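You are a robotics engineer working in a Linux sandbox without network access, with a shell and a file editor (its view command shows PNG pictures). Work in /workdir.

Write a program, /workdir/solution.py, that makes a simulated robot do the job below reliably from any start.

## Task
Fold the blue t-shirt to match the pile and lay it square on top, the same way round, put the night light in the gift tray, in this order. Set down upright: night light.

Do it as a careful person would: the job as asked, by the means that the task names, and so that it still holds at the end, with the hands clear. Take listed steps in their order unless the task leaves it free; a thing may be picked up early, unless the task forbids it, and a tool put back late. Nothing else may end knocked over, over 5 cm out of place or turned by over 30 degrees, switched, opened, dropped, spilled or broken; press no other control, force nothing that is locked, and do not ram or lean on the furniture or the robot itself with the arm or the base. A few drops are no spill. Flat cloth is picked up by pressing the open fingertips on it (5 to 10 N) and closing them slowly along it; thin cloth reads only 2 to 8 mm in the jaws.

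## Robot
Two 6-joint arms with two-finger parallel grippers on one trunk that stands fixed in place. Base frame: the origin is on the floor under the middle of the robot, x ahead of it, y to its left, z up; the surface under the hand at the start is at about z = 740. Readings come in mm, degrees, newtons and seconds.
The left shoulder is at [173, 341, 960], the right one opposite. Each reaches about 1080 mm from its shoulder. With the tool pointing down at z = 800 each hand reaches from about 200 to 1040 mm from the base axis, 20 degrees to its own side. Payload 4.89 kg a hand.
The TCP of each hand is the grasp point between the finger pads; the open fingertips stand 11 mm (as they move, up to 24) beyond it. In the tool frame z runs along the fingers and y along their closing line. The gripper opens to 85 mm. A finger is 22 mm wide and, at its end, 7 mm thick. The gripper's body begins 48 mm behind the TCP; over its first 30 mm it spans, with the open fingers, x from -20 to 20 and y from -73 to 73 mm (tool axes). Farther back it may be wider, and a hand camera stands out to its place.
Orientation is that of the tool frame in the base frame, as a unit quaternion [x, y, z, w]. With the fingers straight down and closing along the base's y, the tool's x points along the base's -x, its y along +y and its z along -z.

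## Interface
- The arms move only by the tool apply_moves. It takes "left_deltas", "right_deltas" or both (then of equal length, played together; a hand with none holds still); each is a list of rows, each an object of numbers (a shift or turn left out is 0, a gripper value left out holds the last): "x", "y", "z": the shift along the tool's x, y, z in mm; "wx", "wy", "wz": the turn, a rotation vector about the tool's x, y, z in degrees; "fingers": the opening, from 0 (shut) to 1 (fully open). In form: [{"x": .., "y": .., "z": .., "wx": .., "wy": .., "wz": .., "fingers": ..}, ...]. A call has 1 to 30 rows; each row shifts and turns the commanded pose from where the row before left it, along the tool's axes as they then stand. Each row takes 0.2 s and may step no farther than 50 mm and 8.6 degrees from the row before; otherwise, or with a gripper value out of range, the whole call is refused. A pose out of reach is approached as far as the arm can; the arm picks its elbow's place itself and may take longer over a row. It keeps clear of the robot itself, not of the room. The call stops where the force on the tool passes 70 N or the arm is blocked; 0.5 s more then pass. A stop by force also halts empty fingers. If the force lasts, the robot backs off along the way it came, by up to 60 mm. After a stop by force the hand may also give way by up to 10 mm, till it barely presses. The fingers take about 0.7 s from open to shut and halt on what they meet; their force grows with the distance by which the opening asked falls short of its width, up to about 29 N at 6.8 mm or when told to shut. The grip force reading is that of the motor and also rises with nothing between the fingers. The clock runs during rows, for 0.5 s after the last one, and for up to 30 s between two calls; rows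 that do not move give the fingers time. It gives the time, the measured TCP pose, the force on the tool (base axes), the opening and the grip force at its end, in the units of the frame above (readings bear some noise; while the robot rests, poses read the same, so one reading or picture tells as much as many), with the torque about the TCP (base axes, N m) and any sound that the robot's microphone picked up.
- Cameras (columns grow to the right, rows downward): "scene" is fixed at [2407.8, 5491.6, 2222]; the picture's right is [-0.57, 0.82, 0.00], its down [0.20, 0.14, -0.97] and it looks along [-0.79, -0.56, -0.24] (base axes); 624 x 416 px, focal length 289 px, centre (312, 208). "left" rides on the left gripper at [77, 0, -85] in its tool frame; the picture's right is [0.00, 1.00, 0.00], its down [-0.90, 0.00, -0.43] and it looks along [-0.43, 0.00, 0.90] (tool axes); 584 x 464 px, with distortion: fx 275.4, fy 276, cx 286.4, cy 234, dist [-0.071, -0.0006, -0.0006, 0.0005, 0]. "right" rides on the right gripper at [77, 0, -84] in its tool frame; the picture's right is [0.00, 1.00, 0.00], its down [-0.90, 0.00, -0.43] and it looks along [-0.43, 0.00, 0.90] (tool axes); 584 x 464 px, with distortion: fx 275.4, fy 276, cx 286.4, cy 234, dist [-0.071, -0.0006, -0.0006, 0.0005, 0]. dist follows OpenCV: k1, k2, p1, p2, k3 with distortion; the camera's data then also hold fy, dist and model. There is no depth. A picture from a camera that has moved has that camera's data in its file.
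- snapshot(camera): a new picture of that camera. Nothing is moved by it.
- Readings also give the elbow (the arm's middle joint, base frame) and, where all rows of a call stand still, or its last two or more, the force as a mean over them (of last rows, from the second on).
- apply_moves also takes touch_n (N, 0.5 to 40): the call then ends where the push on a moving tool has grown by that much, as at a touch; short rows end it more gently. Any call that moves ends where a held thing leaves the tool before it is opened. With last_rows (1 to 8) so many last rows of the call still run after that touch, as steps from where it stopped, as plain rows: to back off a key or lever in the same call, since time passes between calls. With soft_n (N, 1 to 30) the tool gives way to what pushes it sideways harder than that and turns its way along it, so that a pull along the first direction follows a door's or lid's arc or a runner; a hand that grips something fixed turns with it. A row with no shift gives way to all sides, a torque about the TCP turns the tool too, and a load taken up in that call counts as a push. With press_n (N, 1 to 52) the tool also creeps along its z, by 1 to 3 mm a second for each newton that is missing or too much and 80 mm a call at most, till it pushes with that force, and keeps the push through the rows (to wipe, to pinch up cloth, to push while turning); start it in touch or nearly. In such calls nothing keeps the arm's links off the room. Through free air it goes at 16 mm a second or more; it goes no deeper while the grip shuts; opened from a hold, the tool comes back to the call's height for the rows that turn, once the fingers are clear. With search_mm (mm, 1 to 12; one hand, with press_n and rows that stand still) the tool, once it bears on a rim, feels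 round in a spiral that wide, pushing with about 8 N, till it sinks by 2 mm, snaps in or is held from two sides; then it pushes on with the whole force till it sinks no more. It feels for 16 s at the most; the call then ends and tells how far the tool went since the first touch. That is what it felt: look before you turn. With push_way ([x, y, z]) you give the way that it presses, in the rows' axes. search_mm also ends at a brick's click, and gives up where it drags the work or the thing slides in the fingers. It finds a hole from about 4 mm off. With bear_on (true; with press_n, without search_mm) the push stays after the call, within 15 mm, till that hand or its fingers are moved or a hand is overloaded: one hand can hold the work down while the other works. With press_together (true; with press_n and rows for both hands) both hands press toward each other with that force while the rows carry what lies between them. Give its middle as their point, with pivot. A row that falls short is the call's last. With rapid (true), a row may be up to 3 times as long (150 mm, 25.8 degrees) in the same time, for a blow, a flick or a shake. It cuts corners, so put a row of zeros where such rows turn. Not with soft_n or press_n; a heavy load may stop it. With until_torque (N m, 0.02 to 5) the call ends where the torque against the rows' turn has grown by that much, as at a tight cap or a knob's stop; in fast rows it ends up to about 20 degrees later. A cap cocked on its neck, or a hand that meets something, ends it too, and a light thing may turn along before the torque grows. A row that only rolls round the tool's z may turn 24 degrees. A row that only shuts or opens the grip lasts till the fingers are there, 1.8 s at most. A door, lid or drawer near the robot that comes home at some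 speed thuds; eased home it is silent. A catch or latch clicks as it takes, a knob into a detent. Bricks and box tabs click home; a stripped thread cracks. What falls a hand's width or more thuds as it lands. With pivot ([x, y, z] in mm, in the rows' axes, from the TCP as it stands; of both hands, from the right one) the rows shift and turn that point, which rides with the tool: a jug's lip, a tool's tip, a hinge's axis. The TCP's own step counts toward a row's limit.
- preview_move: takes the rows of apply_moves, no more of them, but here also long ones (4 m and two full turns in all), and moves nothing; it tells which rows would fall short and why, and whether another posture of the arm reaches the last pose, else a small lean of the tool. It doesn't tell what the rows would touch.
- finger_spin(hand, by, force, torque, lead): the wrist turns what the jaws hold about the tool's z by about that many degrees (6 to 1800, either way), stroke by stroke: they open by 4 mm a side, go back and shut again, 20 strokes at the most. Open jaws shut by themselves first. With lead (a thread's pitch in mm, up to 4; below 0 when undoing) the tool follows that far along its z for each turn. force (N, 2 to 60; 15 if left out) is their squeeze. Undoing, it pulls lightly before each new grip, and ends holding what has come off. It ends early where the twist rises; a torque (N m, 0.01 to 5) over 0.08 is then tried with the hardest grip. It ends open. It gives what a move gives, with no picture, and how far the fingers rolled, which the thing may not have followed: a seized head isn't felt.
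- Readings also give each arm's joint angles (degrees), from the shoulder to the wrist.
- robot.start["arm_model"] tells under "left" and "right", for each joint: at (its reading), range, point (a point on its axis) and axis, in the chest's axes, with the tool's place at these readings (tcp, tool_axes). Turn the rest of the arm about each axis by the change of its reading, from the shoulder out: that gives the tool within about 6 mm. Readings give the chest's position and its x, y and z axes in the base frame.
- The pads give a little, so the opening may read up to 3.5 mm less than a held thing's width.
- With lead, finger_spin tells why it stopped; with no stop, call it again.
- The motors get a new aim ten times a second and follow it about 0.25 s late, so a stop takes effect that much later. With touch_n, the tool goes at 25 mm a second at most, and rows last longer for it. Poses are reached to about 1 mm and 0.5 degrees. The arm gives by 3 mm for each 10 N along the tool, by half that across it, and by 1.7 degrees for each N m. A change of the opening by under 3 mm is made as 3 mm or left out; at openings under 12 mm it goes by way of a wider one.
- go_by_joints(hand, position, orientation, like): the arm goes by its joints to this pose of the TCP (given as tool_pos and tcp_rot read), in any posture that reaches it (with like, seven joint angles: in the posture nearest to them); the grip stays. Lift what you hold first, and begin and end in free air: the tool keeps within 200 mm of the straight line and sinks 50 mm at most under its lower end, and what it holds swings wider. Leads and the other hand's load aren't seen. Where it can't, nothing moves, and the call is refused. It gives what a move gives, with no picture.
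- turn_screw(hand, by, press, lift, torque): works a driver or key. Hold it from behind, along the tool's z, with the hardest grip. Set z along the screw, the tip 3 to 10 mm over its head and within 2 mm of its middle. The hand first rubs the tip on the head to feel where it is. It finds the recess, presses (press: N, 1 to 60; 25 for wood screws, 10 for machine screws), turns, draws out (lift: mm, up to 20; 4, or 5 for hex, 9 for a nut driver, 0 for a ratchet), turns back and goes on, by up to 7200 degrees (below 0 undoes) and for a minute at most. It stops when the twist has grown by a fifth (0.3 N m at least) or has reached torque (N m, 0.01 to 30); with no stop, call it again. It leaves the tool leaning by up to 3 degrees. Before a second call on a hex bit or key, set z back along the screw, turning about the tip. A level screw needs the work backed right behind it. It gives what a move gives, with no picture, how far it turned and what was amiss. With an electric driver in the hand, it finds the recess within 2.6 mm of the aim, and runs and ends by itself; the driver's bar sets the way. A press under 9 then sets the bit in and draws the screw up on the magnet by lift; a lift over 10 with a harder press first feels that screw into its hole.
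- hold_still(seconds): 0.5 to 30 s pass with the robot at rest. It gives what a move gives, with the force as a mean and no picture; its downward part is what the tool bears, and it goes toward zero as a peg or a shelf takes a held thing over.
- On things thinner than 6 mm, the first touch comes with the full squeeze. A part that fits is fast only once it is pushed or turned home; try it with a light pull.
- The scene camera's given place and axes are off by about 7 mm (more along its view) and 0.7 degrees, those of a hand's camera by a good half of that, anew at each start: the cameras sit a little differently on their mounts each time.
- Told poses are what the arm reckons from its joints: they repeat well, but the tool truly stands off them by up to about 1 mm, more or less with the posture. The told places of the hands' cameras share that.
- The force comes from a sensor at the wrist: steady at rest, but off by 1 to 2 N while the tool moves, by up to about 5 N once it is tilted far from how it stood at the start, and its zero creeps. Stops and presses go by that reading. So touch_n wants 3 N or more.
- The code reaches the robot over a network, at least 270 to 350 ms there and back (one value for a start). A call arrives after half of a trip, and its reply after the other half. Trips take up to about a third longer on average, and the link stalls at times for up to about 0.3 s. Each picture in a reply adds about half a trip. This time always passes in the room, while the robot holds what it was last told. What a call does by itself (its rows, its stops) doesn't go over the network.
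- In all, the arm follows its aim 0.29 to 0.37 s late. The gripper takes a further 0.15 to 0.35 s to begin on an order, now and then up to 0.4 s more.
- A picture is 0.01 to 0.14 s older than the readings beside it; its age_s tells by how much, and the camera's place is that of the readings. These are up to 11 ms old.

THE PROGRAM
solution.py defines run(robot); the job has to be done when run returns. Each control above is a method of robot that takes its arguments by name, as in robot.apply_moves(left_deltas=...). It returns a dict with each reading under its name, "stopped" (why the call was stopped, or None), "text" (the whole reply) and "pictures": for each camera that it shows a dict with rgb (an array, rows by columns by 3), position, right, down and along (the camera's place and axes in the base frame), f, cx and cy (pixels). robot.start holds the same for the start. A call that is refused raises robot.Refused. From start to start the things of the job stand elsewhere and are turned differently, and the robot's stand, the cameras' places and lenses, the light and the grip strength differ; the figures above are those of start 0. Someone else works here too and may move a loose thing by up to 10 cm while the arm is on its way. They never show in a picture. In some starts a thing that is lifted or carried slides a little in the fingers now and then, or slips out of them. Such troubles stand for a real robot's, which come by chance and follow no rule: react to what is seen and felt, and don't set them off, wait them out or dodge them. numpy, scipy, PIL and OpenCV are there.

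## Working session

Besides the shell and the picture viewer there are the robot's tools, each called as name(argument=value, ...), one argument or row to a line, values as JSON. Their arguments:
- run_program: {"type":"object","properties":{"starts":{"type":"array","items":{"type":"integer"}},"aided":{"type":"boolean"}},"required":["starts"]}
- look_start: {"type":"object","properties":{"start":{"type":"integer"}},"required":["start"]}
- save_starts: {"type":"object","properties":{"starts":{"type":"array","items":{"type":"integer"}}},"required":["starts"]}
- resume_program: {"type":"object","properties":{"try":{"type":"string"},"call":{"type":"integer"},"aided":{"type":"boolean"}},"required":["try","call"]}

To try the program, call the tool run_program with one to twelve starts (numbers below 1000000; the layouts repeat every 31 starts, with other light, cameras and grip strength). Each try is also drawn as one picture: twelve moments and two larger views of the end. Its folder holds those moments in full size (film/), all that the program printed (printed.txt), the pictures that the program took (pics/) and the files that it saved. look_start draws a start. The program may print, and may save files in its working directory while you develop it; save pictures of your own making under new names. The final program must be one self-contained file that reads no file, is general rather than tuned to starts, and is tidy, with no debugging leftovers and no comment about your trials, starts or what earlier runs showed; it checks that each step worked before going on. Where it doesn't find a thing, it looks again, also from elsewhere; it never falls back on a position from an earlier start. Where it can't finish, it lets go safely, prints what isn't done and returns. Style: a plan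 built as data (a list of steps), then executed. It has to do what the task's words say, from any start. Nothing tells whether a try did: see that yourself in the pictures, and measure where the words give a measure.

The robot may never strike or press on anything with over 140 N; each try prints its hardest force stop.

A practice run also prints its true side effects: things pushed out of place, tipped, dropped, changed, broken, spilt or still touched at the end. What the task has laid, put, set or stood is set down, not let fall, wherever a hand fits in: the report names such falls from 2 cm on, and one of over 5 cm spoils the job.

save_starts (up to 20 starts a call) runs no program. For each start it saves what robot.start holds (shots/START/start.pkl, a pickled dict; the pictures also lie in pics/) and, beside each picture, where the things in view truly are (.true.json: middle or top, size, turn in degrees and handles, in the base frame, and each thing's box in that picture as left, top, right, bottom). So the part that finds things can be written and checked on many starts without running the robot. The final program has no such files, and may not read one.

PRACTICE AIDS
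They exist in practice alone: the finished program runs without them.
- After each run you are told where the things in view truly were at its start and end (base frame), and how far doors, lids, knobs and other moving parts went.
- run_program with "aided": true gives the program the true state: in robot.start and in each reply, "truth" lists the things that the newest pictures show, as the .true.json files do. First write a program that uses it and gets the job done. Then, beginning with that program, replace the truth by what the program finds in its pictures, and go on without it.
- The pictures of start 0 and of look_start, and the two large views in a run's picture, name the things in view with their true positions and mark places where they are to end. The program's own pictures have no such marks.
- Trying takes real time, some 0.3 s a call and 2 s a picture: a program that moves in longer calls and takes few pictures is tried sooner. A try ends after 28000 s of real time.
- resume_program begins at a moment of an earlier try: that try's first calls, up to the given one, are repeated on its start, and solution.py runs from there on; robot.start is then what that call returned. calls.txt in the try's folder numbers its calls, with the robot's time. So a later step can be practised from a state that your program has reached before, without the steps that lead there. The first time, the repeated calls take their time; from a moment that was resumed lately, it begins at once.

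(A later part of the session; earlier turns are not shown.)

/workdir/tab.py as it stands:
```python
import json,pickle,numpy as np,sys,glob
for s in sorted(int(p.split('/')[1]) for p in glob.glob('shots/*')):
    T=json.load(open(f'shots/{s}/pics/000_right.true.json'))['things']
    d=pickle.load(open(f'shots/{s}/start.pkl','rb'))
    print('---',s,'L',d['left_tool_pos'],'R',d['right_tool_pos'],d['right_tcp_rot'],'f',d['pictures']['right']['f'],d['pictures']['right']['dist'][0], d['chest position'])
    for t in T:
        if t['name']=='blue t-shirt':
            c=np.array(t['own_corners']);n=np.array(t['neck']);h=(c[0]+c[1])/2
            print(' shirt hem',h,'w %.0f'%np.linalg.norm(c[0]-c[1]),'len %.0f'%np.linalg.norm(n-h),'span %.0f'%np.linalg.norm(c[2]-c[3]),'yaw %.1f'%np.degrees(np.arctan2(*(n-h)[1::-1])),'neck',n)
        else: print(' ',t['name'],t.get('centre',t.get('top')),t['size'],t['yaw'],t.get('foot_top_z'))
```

```bash
cd /workdir; cat src/b_vision.py src/c_job.py
```

```text
# ---------------------------------------------------------------- pictures

CAMERA_ON_TOOL = np.array([77.0, 0.0, -85.0 - TIP])
CLEAR_SIGHT = np.array([-0.18, 0.0, 0.984])     # middle of the view beside the fingers, in tool axes
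CELL = 1.5
CHART_X, CHART_Y = np.arange(250.0, 1250.0, CELL), np.arange(-900.0, 900.0, CELL)


def blueness(rgb):
    red, _, blue = np.moveaxis(rgb, -1, 0)
    return (blue - red) / (rgb.sum(axis=-1) + 30) / 0.08


def redness(rgb):
    red, green, blue = np.moveaxis(rgb, -1, 0)
    return (red - green - np.abs(green - blue)) / (rgb.sum(axis=-1) + 30) / 0.16


def yellowness(rgb):
    red, green, blue = np.moveaxis(rgb, -1, 0)
    return (np.minimum(red, green) - blue) / (rgb.sum(axis=-1) + 30) / 0.19


class View:
    """A hand camera's picture. mount is the camera's turn and shift from its told place."""

    def __init__(self, hand, picture, mount):
        self.hand, self.mount = hand, mount
        self.rgb = cv2.GaussianBlur(np.asarray(picture["rgb"], np.float32), (0, 0), 0.7)
        self.told_place = np.array(picture["position"], float)
        self.told_axes = np.array([picture[axis] for axis in ("right", "down", "along")], float).T
        self.lens = np.array([[picture["f"], 0, picture["cx"]],
                              [0, picture.get("fy", picture["f"]), picture["cy"]], [0, 0, 1]])
        self.distortion = np.array(picture.get("dist", np.zeros(5)), float)
        self.clear = self._not_behind_fingers()

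    def _not_behind_fingers(self):
        brightness = self.rgb.max(axis=2)
        hidden = (brightness < 0.55 * np.percentile(brightness, 80)) & (blueness(self.rgb) < 1)
        hidden[:int(self.lens[1, 2]) + 15] = False
        hidden = cv2.morphologyEx(hidden.astype(np.uint8), cv2.MORPH_OPEN, np.ones((5, 5), np.uint8))
        return 1.0 - cv2.dilate(hidden, np.ones((9, 9), np.uint8)).astype(np.float32)

    def pose(self, mount=None):
        mount = self.mount if mount is None else mount
        return (self.told_place + self.told_axes @ mount[3:],
                self.told_axes @ Rotation.from_rotvec(mount[:3], degrees=True).as_matrix())

    def rays_to(self, points):
        """Rays to points, in the camera's axes."""
        place, axes = self.pose()
        return (points - place) @ axes

    def rays_at(self, pixels):
        flat = cv2.undistortPoints(np.reshape(pixels, (-1, 1, 2)).astype(float), self.lens, self.distortion)
        return np.c_[flat.reshape(-1, 2), np.ones(len(flat))]

    def land(self, rays, z, mount=None):
        """Where rays meet the level z."""
        place, axes = self.pose(mount)
        ways = rays @ axes.T
        return place + ways * (z - place[2]) / ways[:, 2:]

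    def sample(self, image, points):
        """An image's values at a grid of points; zero outside the picture."""
        x, y, depth = np.moveaxis(self.rays_to(points), -1, 0)
        x, y = x / np.maximum(depth, 1), y / np.maximum(depth, 1)
        k1, k2, p1, p2, k3 = self.distortion
        r2 = x * x + y * y
        gain = 1 + r2 * (k1 + r2 * (k2 + r2 * k3))
        columns = self.lens[0, 2] + self.lens[0, 0] * (x * gain + 2 * p1 * x * y + p2 * (r2 + 2 * x * x))
        rows = self.lens[1, 2] + self.lens[1, 1] * (y * gain + 2 * p2 * x * y + p1 * (r2 + 2 * y * y))
        columns = np.where((depth > 1) & (r2 < 3.5), columns, -9)
        return cv2.remap(image, columns.astype(np.float32), rows.astype(np.float32), cv2.INTER_LINEAR)


@dataclass
class Patch:
    """A patch of one colour, as seen from above."""
    outline: np.ndarray
    visible: np.ndarray         # for each point of the outline: is it a true edge, not that of the view?
    middle: np.ndarray
    area: float

    @property
    def whole(self):
        return self.visible.mean() > 0.97

    def distance(self, point):
        """From the patch to a point; negative inside."""
        outline = self.outline[:, :2].astype(np.float32)
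        return -cv2.pointPolygonTest(outline, (float(point[0]), float(point[1])), True)


def patches(views, colour, z, areas):
    """The patches of a colour that views show on the level z, of an area between two bounds."""
    grid = np.stack(np.broadcast_arrays(CHART_X[None], CHART_Y[:, None], z), axis=-1)
    votes, count = np.zeros(grid.shape[:2]), np.zeros(grid.shape[:2])
    for view in views:
        seen = view.sample(view.clear, grid) > 0.99
        votes += seen * np.clip(view.sample(colour(view.rgb), grid), 0, 2)
        count += seen
    unseen = cv2.dilate((count == 0).astype(np.uint8), np.ones((7, 7), np.uint8))
    mask = cv2.morphologyEx((votes > count).astype(np.uint8), cv2.MORPH_OPEN, np.ones((3, 3), np.uint8))
    found = []
    for contour in cv2.findContours(mask, cv2.RETR_EXTERNAL, cv2.CHAIN_APPROX_NONE)[0]:
        moments = cv2.moments(contour)
        if areas[0] < moments["m00"] * CELL ** 2 < areas[1]:
            columns, rows = contour[:, 0].T
            middle = grid[0, 0] + np.array([moments["m10"], moments["m01"], 0]) / moments["m00"] * CELL
            found.append(Patch(grid[rows, columns], unseen[rows, columns] == 0, middle, moments["m00"] * CELL ** 2))
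    return found


def nearest(found, point, within):
    return min((patch for patch in found if apart(patch.middle, point) < within),
               key=lambda patch: apart(patch.middle, point), default=None)


def fit_mounts(edges, z):
    """The cameras' mounts with which all views of one outline on the level z agree.

    edges lists (view, rays to the outline, the outline's normals). Also gives the share that agrees.
    """
    spread = np.array(([0.5] * 3 + [4.0] * 3) * 2)

    def mounts(guess):
        return dict(zip(HANDS, (guess[:6], guess[6:])))

    def landed(guess):
        return [view.land(rays, z, mounts(guess)[view.hand])[:, :2] for view, rays, _ in edges]

    def misfits(guess):
        points = landed(guess)
        across = [np.sum((points[a][own] - points[b][their]) * edges[b][2][their], axis=1) / 5
                  for a, b, own, their in pairs]
        return np.concatenate(across + [guess / spread])

    guess = np.zeros(12)
    for radius in (35, 20, 10, 5, 4):
        points, pairs, agreeing = landed(guess), [], [np.zeros(len(rays), bool) for _, rays, _ in edges]
        for b, tree in enumerate(map(cKDTree, points)):
            for a in set(range(len(edges))) - {b}:
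                distance, their = tree.query(points[a])
                own = (distance < radius) & (np.sum(edges[a][2] * edges[b][2][their], axis=1) > 0.9)
                pairs.append((a, b, own, their[own]))
                agreeing[a] |= own
        guess = least_squares(misfits, guess, loss="soft_l1", x_scale=spread, max_nfev=8).x
    return mounts(guess), min(own.mean() for own in agreeing)


def edge_of(view, patch):
    """Rays to a patch's visible edge, and the edge's normals."""
    tangents = np.roll(patch.outline, 5, axis=0) - np.roll(patch.outline, -5, axis=0)
    normals = np.cross(tangents, UP)[:, :2] / (np.linalg.norm(tangents, axis=1, keepdims=True) + 1e-9)
    return view, view.rays_to(patch.outline[patch.visible][::3]), normals[patch.visible][::3]


def level_of(views, middle, levels):
    """The level on which two views of the print on a folded shirt agree best."""
    def agreement(z):
        span = np.arange(-70.0, 70.0, CELL)
        grid = np.stack(np.broadcast_arrays(middle[0] + span[None], middle[1] + span[:, None], z), axis=-1)
        first, second = (view.sample(view.rgb[..., 0].copy(), grid).ravel() for view in views)
        return np.corrcoef(first, second)[0, 1]
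    return max(levels, key=agreement)


def border(points, axis, sign, start, end):
    """The outermost line of an outline (local points) on one side of an axis, between start and end across it."""
    across = points[:, 1 - axis]
    bands = np.linspace(start, end, max(int((end - start) / 10), 1) + 1)
    extremes = [np.max(sign * points[(across >= low) & (across <= high), axis], initial=-np.inf)
                for low, high in zip(bands, bands[1:])]
    if not np.isfinite(np.median(extremes)):
        raise Trouble("the cloth has not the shape it should have")
    return sign * np.median(extremes)


@dataclass
class Box:
    """A rectangle round a patch."""
    frame: Frame
    length: float
    width: float


def box_along(patch, angle):
    """The rectangle round a patch whose u axis has a given heading."""
    frame = Frame(patch.middle, angle)
    points = frame.local(patch.outline)
    low, high = points.min(axis=0), points.max(axis=0)
    return Box(Frame(frame.point(*(low + high) / 2), angle), *(high - low))


def box_round(patch, rough_heading):
    """The tightest rectangle round a patch, its u axis the one nearest to rough_heading."""
    angle = cv2.minAreaRect(patch.outline[:, :2].astype(np.float32))[2]
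    return box_along(patch, rough_heading + wrap(angle - rough_heading, 90))


def tapered_box(patch, rough_heading):
    """The rectangle round a patch whose sides need not be parallel, along its middle line."""
    box = box_round(patch, rough_heading)
    points, reach = box.frame.local(patch.outline), 0.3 * box.length
    near, far = (np.mean([border(points, 1, side, u - 20, u + 20) for side in (1, -1)]) for u in (-reach, reach))
    return box_along(patch, box.frame.heading + heading((2 * reach, far - near)))


def mirror_line(patch):
    """The heading of the line through a patch's middle about which it is most nearly symmetric."""
    tree = cKDTree(patch.outline[:, :2])

    def misfit(angle):
        frame = Frame(patch.middle, angle)
        points = patch.outline[::6]
        mirrored = points - 2 * frame.local(points)[:, 1:] * frame.v
        return np.minimum(tree.query(mirrored[:, :2])[0], 20).mean()

    rough = min(np.arange(-90.0, 90.0, 2.0), key=misfit)
    return min(rough + np.arange(-2.0, 2.0, 0.1), key=misfit)


def collar_end(view, box):
    """+1 or -1: the end of a folded shirt's u axis at which the dark ring of the collar shows."""
    def ring(sign):
        u, v = np.meshgrid(sign * (box.length / 2 - np.arange(25.0, 115.0, CELL)), np.arange(-75.0, 75.0, CELL))
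        rgb = view.sample(view.rgb, box.frame.point(u[..., None], v[..., None]))
        shade = cv2.GaussianBlur(np.log(rgb[..., 2] + 1), (0, 0), 1.5)
        lines = cv2.morphologyEx(shade, cv2.MORPH_BLACKHAT, np.ones((13, 13), np.uint8))
        printed = cv2.dilate((blueness(rgb) < 1.5).astype(np.uint8), np.ones((17, 17), np.uint8))
        return np.percentile(lines * (printed == 0), 94)
    trace_text(f"ring {ring(1):.4f} {ring(-1):.4f}")  #DEV
    return max((1, -1), key=ring)


# ---------------------------------------------------------------- looking

TABLE = 740.0
CLOTH_LEVEL, PACK_LEVEL = TABLE + 3, TABLE + 14
FLAT_AREAS, FOLDED_AREAS = (70e3, 300e3), (25e3, 70e3)
SURVEYS = [(560.0, 240.0, 1180.0), (640.0, 380.0, 1150.0), (480.0, 160.0, 1220.0)]


@dataclass
class Shirt:
    """The shirt before it is halved. Its frame has the origin in the middle of the hem and heads for the collar."""
    frame: Frame
    length: float
    half_width: float
    sleeve_tip: np.ndarray

    @property
    def middle(self):
        return self.frame.point(self.length / 2, 0, CLOTH_LEVEL - TABLE)


class Job:
    """What is known of the table, and the means to look at it."""

    def __init__(self, robot):
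        self.robot = robot
        self.arms = Arms(robot)
        self.mounts = {hand: np.zeros(6) for hand in HANDS}
        self.shirt = self.pile = self.pack = self.light = self.tray = None
        self.flaws = []

    def photo(self, hand):
        return View(hand, self.robot.snapshot(camera=hand)["pictures"][hand], self.mounts[hand])

    def overviews(self):
        """Pairs of pictures of the whole table, from one place after another."""
        for x, y, z in SURVEYS:
            self.arms.rise(HANDS, TABLE + 150)
            self.arms.move({hand: [(np.array([x, y * SIDE[hand], z]), pointing_down(0))] for hand in HANDS},
                           opening=JAWS)
            yield [self.photo(hand) for hand in HANDS]

    def look(self, hand, target, distance, yaw=0.0, slant=0.0):
        """A picture of a place, from as nearly above it as the hand can get (at least slant from that)."""
        for slant in np.arange(slant, 55.0, 2.0):
            sight = leaned(pointing_down(0), slant, heading(target - SHOULDER[hand])).apply(UP)
            rotation = Rotation.align_vectors(sight, pointing_down(yaw).apply(CLEAR_SIGHT))[0] * pointing_down(yaw)
            tip = target - sight * distance - rotation.apply(CAMERA_ON_TOOL)
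            if stretch(hand, tip, rotation.apply(UP)) < EASY_STRETCH - 10:
                break
        self.arms.rise(HANDS, TABLE + 130)
        self.arms.park([OTHER[hand]])
        self.arms.move({hand: [(tip, rotation)]}, opening=JAWS)
        return self.photo(hand)

    def find(self, what, colour, place, areas, distance, hand=None):
        """The whole patch of a thing near a place (whose z is its level), and the view that shows it."""
        hand = hand or nearer_hand(place)
        for farther, turn in ((1.0, 0), (1.15, 0), (1.3, 30), (1.3, -30)):
            view = self.look(hand, place, distance * farther, -SIDE[hand] * turn)
            patch = nearest(patches([view], colour, place[2], areas), place, 200)
            if patch and patch.whole:
                return patch, view
            if patch:
                place = patch.middle
        raise Trouble(f"the {what} is not to be seen")


def nearer_hand(place):
    return "left" if place[1] > 0 else "right"


def survey(job):
    """Finds shirt and pile, and learns from several views of the flat shirt how the cameras sit."""
    for views in job.overviews():
        shirts = patches(views, blueness, CLOTH_LEVEL, FLAT_AREAS)
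        piles = [patch for patch in patches(views, blueness, TABLE + 30, FOLDED_AREAS) if patch.whole]
        if shirts and piles:
            break
    else:
        raise Trouble("the shirt or its pile is not to be seen")
    middle = max(shirts, key=lambda patch: patch.area).middle
    pile = min(piles, key=lambda patch: apart(patch.middle, middle)).middle
    for hand in HANDS:
        views += [job.look(hand, middle, distance, -SIDE[hand] * yaw) for yaw, distance in ((70, 480), (150, 380))]
    seen = [(view, nearest(patches([view], blueness, CLOTH_LEVEL, FLAT_AREAS), middle, 200)) for view in views]
    mounts, agreeing = fit_mounts([edge_of(view, patch) for view, patch in seen if patch], CLOTH_LEVEL)
    trace_text(f"mounts {mounts} agreeing {agreeing:.2f}")  #DEV
    if agreeing < 0.6:
        raise Trouble("the views of the shirt do not agree")
    job.mounts = mounts
    job.pile = measure_pile(job, pile)
    job.shirt = measure_open_shirt(job, middle)


def measure_open_shirt(job, place):
    patch, _ = job.find("shirt", blueness, place, FLAT_AREAS, 620)
    frame = Frame(at_height(patch.middle, TABLE), mirror_line(patch))
    points = frame.local(patch.outline)
    if points[np.argmax(points[:, 1]), 0] < 0:
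        frame, points = Frame(frame.origin, frame.heading + 180), -points
    hem = border(points, 0, -1, -100, 100)
    left, right = (border(points, 1, side, hem + 30, hem + 200) for side in (1, -1))
    points = np.abs(points - [hem, (left + right) / 2])
    shirt = Shirt(Frame(frame.point(hem, (left + right) / 2), frame.heading), points[:, 0].max(), (left - right) / 2,
                  points[np.argmax(points[:, 1])])
    trace_text(f"{shirt}")  #DEV
    return shirt


def follow_shirt(job, side):
    """Finds the shirt anew by its hem and by a side that still lies open. Gives its outline in its frame."""
    shirt = job.shirt
    patch, _ = job.find("shirt", blueness, shirt.middle, FLAT_AREAS, 620)
    for _ in range(2):
        points = shirt.frame.local(patch.outline)
        hem = border(points, 0, -1, np.median(points[:, 1]) - 60, np.median(points[:, 1]) + 60)
        near, far = (border(points, 1, side, hem + u - 35, hem + u + 35) for u in (50, 210))
        shirt.frame = Frame(shirt.frame.point(hem, near - side * shirt.half_width),
                            shirt.frame.heading + heading((160, far - near)))
    trace_text(f"{shirt.frame}")  #DEV
    return shirt.frame.local(patch.outline)


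def measure_box(job, what, place, areas, distance, rough_heading):
    patch, view = job.find(what, blueness, place, areas, distance)
    box = tapered_box(patch, rough_heading)
    trace_text(f"{what} {box} fill {patch.area / box.length / box.width:.2f}")  #DEV
    job.outline = box.frame.local(patch.outline)
    return box


def pile_box(patch, top, rough_heading):
    box = box_round(patch, rough_heading)
    return Box(Frame(at_height(box.frame.origin, top), box.frame.heading), box.length, box.width)


def measure_pile(job, place):
    """The box round the pile, on the level of its top and heading for the collar."""
    hand = nearer_hand(place)
    aside = job.look(hand, place, 380, slant=30)
    patch, above = job.find("pile", blueness, place, FOLDED_AREAS, 380, hand)
    top = level_of([aside, above], patch.middle, TABLE + np.arange(10.0, 130.0))
    patch = nearest(patches([above], blueness, top - 14, FOLDED_AREAS), patch.middle, 100) or patch
    box = max((pile_box(patch, top, rough) for rough in (0, 90)), key=lambda box: box.length)
    box = pile_box(patch, top, box.frame.heading if collar_end(above, box) > 0 else wrap(box.frame.heading + 180))
    trace_text(f"pile {box}")  #DEV
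    return box
```

```bash
cd /workdir; cat src/e_light.py src/dev.py x5.py tr.sh ends.py; ls runs; python3 tab.py | head -40
```

```text
# ---------------------------------------------------------------- the night light

DOME_LEVEL, RIM_LEVEL = TABLE + 36, TABLE + 20
DOME_AREAS, TRAY_AREAS = (700.0, 3200.0), (8e3, 24e3)
GRIP_LEVEL = TABLE + 10         # of the fingertips, on the night light's foot
HANDOVER = np.array([820.0, 0.0, DOME_LEVEL])


def find_anywhere(job, what, colour, level, areas):
    """A patch that the overviews show whole, off the shirts with their print."""
    for views in job.overviews():
        shirts = patches(views, blueness, level, (FOLDED_AREAS[0], np.inf))
        found = [patch for view in views for patch in patches([view], colour, level, areas)
                 if patch.whole and all(shirt.distance(patch.middle) > -20 for shirt in shirts)]
        if found:
            return max(found, key=lambda patch: patch.area / len(patch.outline) ** 2).middle
    raise Trouble(f"the {what} is not to be seen")


def locate(job, what, colour, place, level, areas, distance):
    """The patch of a thing: where it was last seen, or else anywhere on the table."""
    if place is not None:
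        try:
            return job.find(what, colour, place, areas, distance)[0]
        except Trouble:
            pass
    return job.find(what, colour, find_anywhere(job, what, colour, level, areas), areas, distance)[0]


def find_light(job):
    job.light = locate(job, "night light", yellowness, job.light, DOME_LEVEL, DOME_AREAS, 260).middle
    trace_text(f"light {job.light}")  #DEV
    return job.light


def find_tray(job):
    patch = locate(job, "tray", redness, job.tray, RIM_LEVEL, TRAY_AREAS, 300)
    job.tray = box_round(patch, 0).frame.origin
    trace_text(f"tray {job.tray} {box_round(patch, 0)}")  #DEV
    return patch


def light_grip(hand, places):
    """One orientation in which a hand reaches all the places."""
    farthest = at_height(max(places, key=lambda place: apart(place, SHOULDER[hand])), GRIP_LEVEL)
    return within_reach(hand, farthest, pointing_down(heading(farthest - SHOULDER[hand])))


def take_light(job, hand, grip):
    """Comes down on the night light, following it with the camera, and grips it."""
    arms = job.arms
    arms.rise(HANDS, TABLE + 130)
    arms.park([OTHER[hand]])
    for up in (130, 65):
        for _ in range(4):
            arms.move({hand: [(at_height(job.light, GRIP_LEVEL + up), grip)]}, opening=JAWS)
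            dome = nearest(patches([job.photo(hand)], yellowness, DOME_LEVEL, DOME_AREAS), job.light, 150)
            if not dome:
                raise Trouble("the night light is not where it was")
            moved, job.light = apart(dome.middle, job.light), dome.middle
            trace_text(f"dome {dome.middle} {dome.area:.0f}")  #DEV
            if moved < 10:
                break
    if arms.move({hand: [(at_height(job.light, GRIP_LEVEL), grip)]}, touch_n=6):
        raise Trouble("the fingers met something on their way down")
    arms.set_jaws([hand], 0)
    if not 25 < arms.width(hand) < 55:
        raise Trouble("the hand has not got the night light")
    arms.holding.add(hand)


def set_down(job, hand, floor):
    """Lowers the night light till it stands on a floor of about that height over the table, and lets go."""
    arms = job.arms
    tip, grip = arms.pose(hand)
    if not arms.move({hand: [(at_height(tip, GRIP_LEVEL + floor + 5), grip)]}, step=4, touch_n=4):
        arms.move({hand: [(at_height(tip, GRIP_LEVEL + floor - 8), grip)]}, step=1.5, touch_n=4)
    job.light = at_height(tip, DOME_LEVEL)
    arms.set_jaws([hand], arms.width(hand) + 18)
    arms.rise([hand], TABLE + 130)


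def shift_light(job, hand, place):
    """Takes the night light to another place on the table, just off its top."""
    grip = light_grip(hand, [job.light, place])
    take_light(job, hand, grip)
    job.arms.move({hand: [(at_height(point, GRIP_LEVEL + 12), grip) for point in (job.light, place)]}, step=30)
    set_down(job, hand, 0)


def light_clearance(job):
    """How far the night light stands from where the hands and sleeves go."""
    u, v = job.shirt.frame.local(find_light(job))
    return np.hypot(max(abs(u - job.shirt.sleeve_tip[0] + 30) - 90, 0), max(abs(v) - job.shirt.sleeve_tip[1], 0))


def clear_shirt(job):
    if light_clearance(job) < 70:
        side = np.sign(job.shirt.frame.local(job.light)[1])
        shift_light(job, nearer_hand(job.light), job.light + job.shirt.frame.v * side * 130)


def check_clear(job):
    if light_clearance(job) < 70:
        raise Trouble("the night light stands in the way")


def within_hands_reach(job):
    """Can the hand on the tray's side take the night light from where it stands?"""
    hand = nearer_hand(job.tray)
    return reachable(hand, at_height(job.light, GRIP_LEVEL), pointing_down(0)) and SIDE[hand] * job.light[1] > -120


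def hand_light_over(job):
    find_tray(job)
    find_light(job)
    if not within_hands_reach(job):
        shift_light(job, nearer_hand(job.light), HANDOVER)


def check_handover(job):
    find_light(job)
    if not within_hands_reach(job):
        raise Trouble("the night light is out of reach")


def tray_is_under(job, hand):
    """Does the tray's floor show all round the place under the hand?"""
    view, tip = job.photo(hand), job.arms.pose(hand)[0]
    ring = np.array([[at_height(tip, TABLE + 4) + toward(angle) * radius for angle in range(0, 360, 10)]
                     for radius in (32, 40)])
    shown = (view.sample(view.clear, ring) > 0.99) & (np.linalg.norm(
        np.cross(unit(tip + UP * 16 - view.pose()[0]), ring - view.pose()[0]), axis=-1) > 45)
    red = view.sample(redness(view.rgb), ring) > 1
    trace_text(f"under {shown.sum()} {red[shown].mean():.2f}")  #DEV
    return shown.any() and red[shown].mean() > 0.8


def put_light_in_tray(job):
    arms = job.arms
    find_tray(job)
    find_light(job)
    hand = nearer_hand(job.tray)
    grip = light_grip(hand, [job.light, job.tray])
    take_light(job, hand, grip)
    start = job.light
    beside = job.tray + unit(np.array([0, start[1] - job.tray[1], 0])) * min(apart(start, job.tray), 220)
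    way = [(at_height(point, GRIP_LEVEL + up), grip)
           for point, up in ((start, 12), (start + (beside - start) * 0.7, 12), (beside, 32), (job.tray, 32))]
    arms.move({hand: way}, step=30)
    if not tray_is_under(job, hand) and False:
        arms.move({hand: way[::-1]}, step=30)
        set_down(job, hand, 0)
        raise Trouble("the tray is not where it was")
    set_down(job, hand, 4)


def check_tray(job):
    tray = find_tray(job)
    trace_text(f"inside {tray.distance(find_light(job)):.0f}")  #DEV
    if tray.distance(find_light(job)) > -24:
        raise Trouble("the night light is not in the tray")


# ---------------------------------------------------------------- the plan

@dataclass
class Step:
    name: str
    act: object
    check: object = None
    arguments: tuple = ()


PLAN = [
    Step("find the shirt and its pile", survey),
    Step("make room round the shirt", clear_shirt, check_clear),
    Step("fold the right side in", fold_side, check_side, (-1,)),
    Step("fold the left side in", fold_side, check_side, (1,)),
    Step("fold the shirt in half", fold_in_half, check_size),
    Step("turn the folded shirt round", turn_pack, check_turn),
    Step("lay the shirt on the pile", lay_on_pile, check_pile),
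    Step("bring the night light within reach", hand_light_over, check_handover),
    Step("stand the night light in the tray", put_light_in_tray, check_tray),
]
ATTEMPTS = 4


def let_go(job):
    """Sets down whatever the hands hold and takes them out of the way."""
    arms = job.arms
    poses = {hand: arms.pose(hand) for hand in arms.holding}
    arms.holding = set()
    if poses:
        arms.move({hand: [(at_height(tip, TABLE + 4), rotation)] for hand, (tip, rotation) in poses.items()},
                  step=5, touch_n=4)
    arms.set_jaws(HANDS, 60)
    arms.rise(HANDS, TABLE + 150)
    arms.park()


def perform(job, step):
    """Tries a step till its check passes. Gives the last trouble if it never does."""
    for _ in range(ATTEMPTS):
        trace_text(f"== {step.name}")  #DEV
        try:
            step.act(job, *step.arguments)
            if step.check:
                step.check(job, *step.arguments)
            return None
        except Trouble as trouble:
            reason = trouble
            print(f"{step.name}: {reason}")
        try:
            let_go(job)
        except Trouble as trouble:
            return trouble
    return reason


def run(robot):
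    job = Job(robot)
    for index, step in enumerate(PLAN):
        trouble = perform(job, step)
        if trouble:
            job.flaws += [f"{left.name} ({trouble})" if left is step else left.name for left in PLAN[index:]]
            break
    else:
        job.arms.rise(HANDS, TABLE + 150)
        job.arms.park()
    print("Not done: " + "; ".join(job.flaws) if job.flaws else "Done.")


import time as _time, inspect as _inspect
_T0=_time.time()
np.set_printoptions(precision=1,suppress=True,linewidth=250,legacy='1.25')
_F=open('trace.txt','w')
def trace_text(t):
    import re
    print('  ',re.sub(r'(\.\d)\d{3,}',r'\1',t).replace('frame=Frame(origin=array','').replace('Frame(origin=array',''),file=_F,flush=True)
def trace(arms,rows,options):
    r=arms.readings
    who=[f.function for f in _inspect.stack()[2:7] if f.function not in('move','press','run','perform')][:2]
    print('%6.1f r%4.0f %-22s'%(r['time_s'],_time.time()-_T0,'<'.join(who)),*['| %s %s F%s w%.1f g%.0f'%(h[0].upper(),arms.pose(h)[0].round(),np.round(r[h+'_ft_force']),arms.width(h),r[h+'_grip_force']) for h in rows],options or '',r['stopped'] or '',file=_F,flush=True)
def trace_photo(job,cams=()):
    for c in cams or PHOTOS: job.robot.snapshot(camera=c)
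PHOTOS=()
def trace_truth(job):
    for t in getattr(job,'truth',None) or []:
        if t['name']=='blue t-shirt': trace_text('TRUTH '+str({k:v for k,v in t.items() if k not in('name','box')}).replace('.0',''))
def _photo(self, hand):
    r=self.robot.snapshot(camera=hand); self.truth=r.get('truth')
    return View(hand, r["pictures"][hand], self.mounts[hand])
Job.photo=_photo
def side_views(job,c,hand='right'):
    for yaw in (-90,):
        rot=leaned(pointing_down(yaw),55,yaw)
        tip=at_height(c,800)-toward(yaw)*150+UP*40
        try:
            job.arms.move({hand:[(tip+UP*90,rot),(tip,rot)]},opening=JAWS); job.photo(hand); job.arms.rise([hand],950)
        except Trouble as t: trace_text(str(t))

LOGCAMS=('scene',)
def trace_log(job,tag):
    a=job.arms
    for c in LOGCAMS: r=job.robot.snapshot(camera=c)
    if not LOGCAMS or not r: return
    L,R=a.pose('left')[0],a.pose('right')[0]; F=Frame((L+R)/2,heading(L-R)-90)
    for t in r.get('truth') or []:
        if t['name']=='blue t-shirt':
            P=np.array(t['own_corners']+[t['neck']]); Q=np.c_[F.local(P),P[:,2]-F.origin[2]].round().astype(int)
            trace_text('%s hem %s %s sleeves %s %s neck %s'%(tag,*Q))
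    trace_text('   joints %s %s'%(a.readings.get('left_joint angles'),a.readings.get('right_joint angles')))
PLAN[:]=PLAN[:7]
PHOTOS=HANDS
_cp=check_pile
def _chk(job): _cp(job); side_views(job,job.pile.frame.origin)
PLAN[-1].check=_chk
ATTEMPTS=2
_run=run
def run(robot):
    global HEM_V, HEM_SPREAD, HEM_STROKE, HEM_LIFT, LAY_UP, LAY_STROKE, LAY_LIFT, LAY_OPEN, SIDE_BITE, LOGCAMS
    LOGCAMS=('left','right','scene')
    key=int(robot.start['left_tool_pos'][0])
    v={383:0,620:1,526:2,704:3,642:4,394:5}; v=v.get(min(v,key=lambda k:abs(k-key)))
    HEM_V, HEM_SPREAD, HEM_STROKE, HEM_LIFT=[(64,2,18,8),(78,3,18,8),(64,2,34,-6)][v%3]
    LAY_UP, LAY_STROKE, LAY_LIFT, LAY_OPEN=[(18,35,0,18),(16,40,-6,16)][v//3]
    trace_text(f'variant {v}')
    _run(robot)
d=$(ls -d runs/${1:-}* | tail -1); f=$(find $d -name trace.txt | head -1); cat $f | sed 's/\.0\b//g; s/\. / /g; s/\.\]/]/g; s/  */ /g; s/\[ /[/g; s/-0\b/0/g' | cut -c1-${W:-260}
"""montage of named stage pictures: python3 ends.py RUNPREFIX -> last look pictures"""
import sys,glob,cv2,re
from mont import mont
ims=[];lab=[]
back=[int(a) for a in sys.argv[2:]] or [-1]
for d in sorted(glob.glob('runs/%s*'%sys.argv[1])):
    fs=[f for f in sorted(glob.glob(d+'/pics/*.png')) if 'scene' not in f]
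    for b in back:
        i=cv2.imread(fs[b]); ims.append(cv2.resize(i[20:274,130:450],(440,350),interpolation=cv2.INTER_CUBIC)); lab.append(d.split('_')[-1]+' '+fs[b].split('/')[-1])
mont(ims,4,'tmp/m1.png',1,labels=lab)
002_start2
003_start3
004_start3
005_start3
006_start3
007_start3
008_start3
009_start3
010_start3
011_start11
011_start12
011_start3
011_start5
012_start3
013_start3
014_start5
015_start5
016_start3
017_start3
018_start3
019_start3
019_start5
020_start3
021_start0
021_start2
021_start3
021_start4
021_start7
021_start8
--- 0 L [383.9, 650.5, 972.4] R [549.2, -111.2, 1069.3] [0.0, 1.0, 0.001, 0.0] f 275.4 -0.071 [0.0, -0.1, 960.0]
 shirt hem [467.5  79.5 742.5] w 365 len 484 span 548 yaw 0.5 neck [951.  84. 742.]
  night light [779.0, 488.0, 768.0] [40.0, 40.0, 56.0] -94.0 [740.0, 796.0]
  works tray [816.0, -315.0, 744.0] [122.0, 102.0] -102.0 None
  folded blue t-shirt [588.0, -352.0, 771.0] [215.0, 244.0, 21.0] -92.0 [761.0, 781.0]
  folded blue t-shirt [585.0, -362.0, 750.0] [215.0, 244.0, 21.0] -95.0 [738.0, 762.0]
--- 1 L [537.1, 159.7, 1030.5] R [567.1, -335.7, 1032.1] [0.0, 1.0, 0.0, 0.0] f 275.4 -0.071 [-0.0, -0.0, 960.0]
 shirt hem [527.5 -52.5 742. ] w 365 len 484 span 549 yaw 1.2 neck [1011.  -42.  742.]
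  night light [810.0, 433.0, 768.0] [40.0, 40.0, 56.0] 26.0 [740.0, 796.0]
  works tray [937.0, -509.0, 744.0] [122.0, 102.0] -96.0 None
  folded blue t-shirt [641.0, -539.0, 771.0] [215.0, 244.0, 21.0] -92.0 [761.0, 781.0]
  folded blue t-shirt [639.0, -550.0, 750.0] [215.0, 244.0, 21.0] -94.0 [738.0, 762.0]
--- 2 L [620.7, 322.5, 1042.8] R [698.4, -313.0, 1051.6] [0.0, 1.0, 0.0, 0.0] f 275.4 -0.071 [0.2, 0.1, 959.8]
 shirt hem [425.5  27.5 742. ] w 365 len 484 span 549 yaw 1.2 neck [909.  38. 742.]
  night light [786.0, 386.0, 768.0] [40.0, 40.0, 56.0] -89.0 [740.0, 796.0]
  works tray [848.0, -423.0, 744.0] [122.0, 102.0] -58.0 None
  folded blue t-shirt [579.0, -359.0, 771.0] [215.0, 244.0, 21.0] -78.0 [761.0, 781.0]
  gift tray [848.0, -423.0, 751.0] [130.0, 110.0, 22.0] -58.0 [740.0, 762.0]
--- 3 L [526.3, 193.1, 987.9] R [499.7, -254.4, 1066.5] [-0.001, 1.0, 0.001, 0.0] f 275.4 -0.071 [0.3, 0.2, 960.0]
 shirt hem [491.  61. 742.] w 364 len 484 span 549 yaw -2.8 neck [974.  37. 742.]
  night light [707.0, 368.0, 768.0] [40.0, 40.0, 56.0] 87.0 [740.0, 796.0]
  works tray [910.0, -342.0, 744.0] [122.0, 102.0] -80.0 None
  folded blue t-shirt [637.0, -393.0, 771.0] [215.0, 244.0, 21.0] -101.0 [761.0, 781.0]
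  folded blue t-shirt [633.0, -406.0, 750.0] [215.0, 244.0, 21.0] -104.0 [738.0, 762.0]
--- 4 L [704.9, 261.8, 1007.0] R [673.9, -241.1, 1051.0] [0.0, 1.0, 0.0, 0.0] f 275.4 -0.071 [-0.1, -0.1, 959.8]
 shirt hem [474.5  22.  742. ] w 364 len 484 span 548 yaw 2.3 neck [958.  41. 742.]
  night light [689.0, 375.0, 768.0] [40.0, 40.0, 56.0] 62.0 [740.0, 796.0]
  works tray [928.0, -358.0, 744.0] [122.0, 102.0] -86.0 None
  folded blue t-shirt [644.0, -423.0, 771.0] [215.0, 244.0, 21.0] -87.0 [761.0, 781.0]
  folded blue t-shirt [643.0, -430.0, 750.0] [215.0, 244.0, 21.0] -90.0 [738.0, 762.0]
  gift tray [928.0, -358.0, 751.0] [130.0, 110.0, 22.0] -86.0 [740.0, 762.0]
--- 5 L [550.9, 102.6, 1006.6] R [658.7, -330.8, 1038.3] [0.0, 1.0, 0.0, -0.001] f 275.4 -0.071 [0.2, 0.1, 959.9]
 shirt hem [551.5 -94.  742. ] w 364 len 484 span 550 yaw -2.6 neck [1035. -116.  742.]
  night light [704.0, 344.0, 768.0] [40.0, 40.0, 56.0] 112.0 [740.0, 796.0]
  works tray [915.0, -491.0, 744.0] [122.0, 102.0] -104.0 None
  folded blue t-shirt [669.0, -496.0, 771.0] [215.0, 244.0, 21.0] -85.0 [761.0, 781.0]
  folded blue t-shirt [671.0, -501.0, 750.0] [215.0, 244.0, 21.0] -87.0 [738.0, 762.0]
  gift tray [915.0, -491.0, 751.0] [130.0, 110.0, 22.0] -104.0 [740.0, 762.0]
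--- 6 L [636.0, 222.0, 1068.5] R [681.6, -392.5, 995.1] [0.0, 1.0, -0.001, 0.001] f 275.4 -0.071 [-0.2, 0.0, 960.0]
 shirt hem [ 463.5 -103.   742. ] w 364 len 484 span 548 yaw -1.7 neck [ 947. -117.  742.]
```

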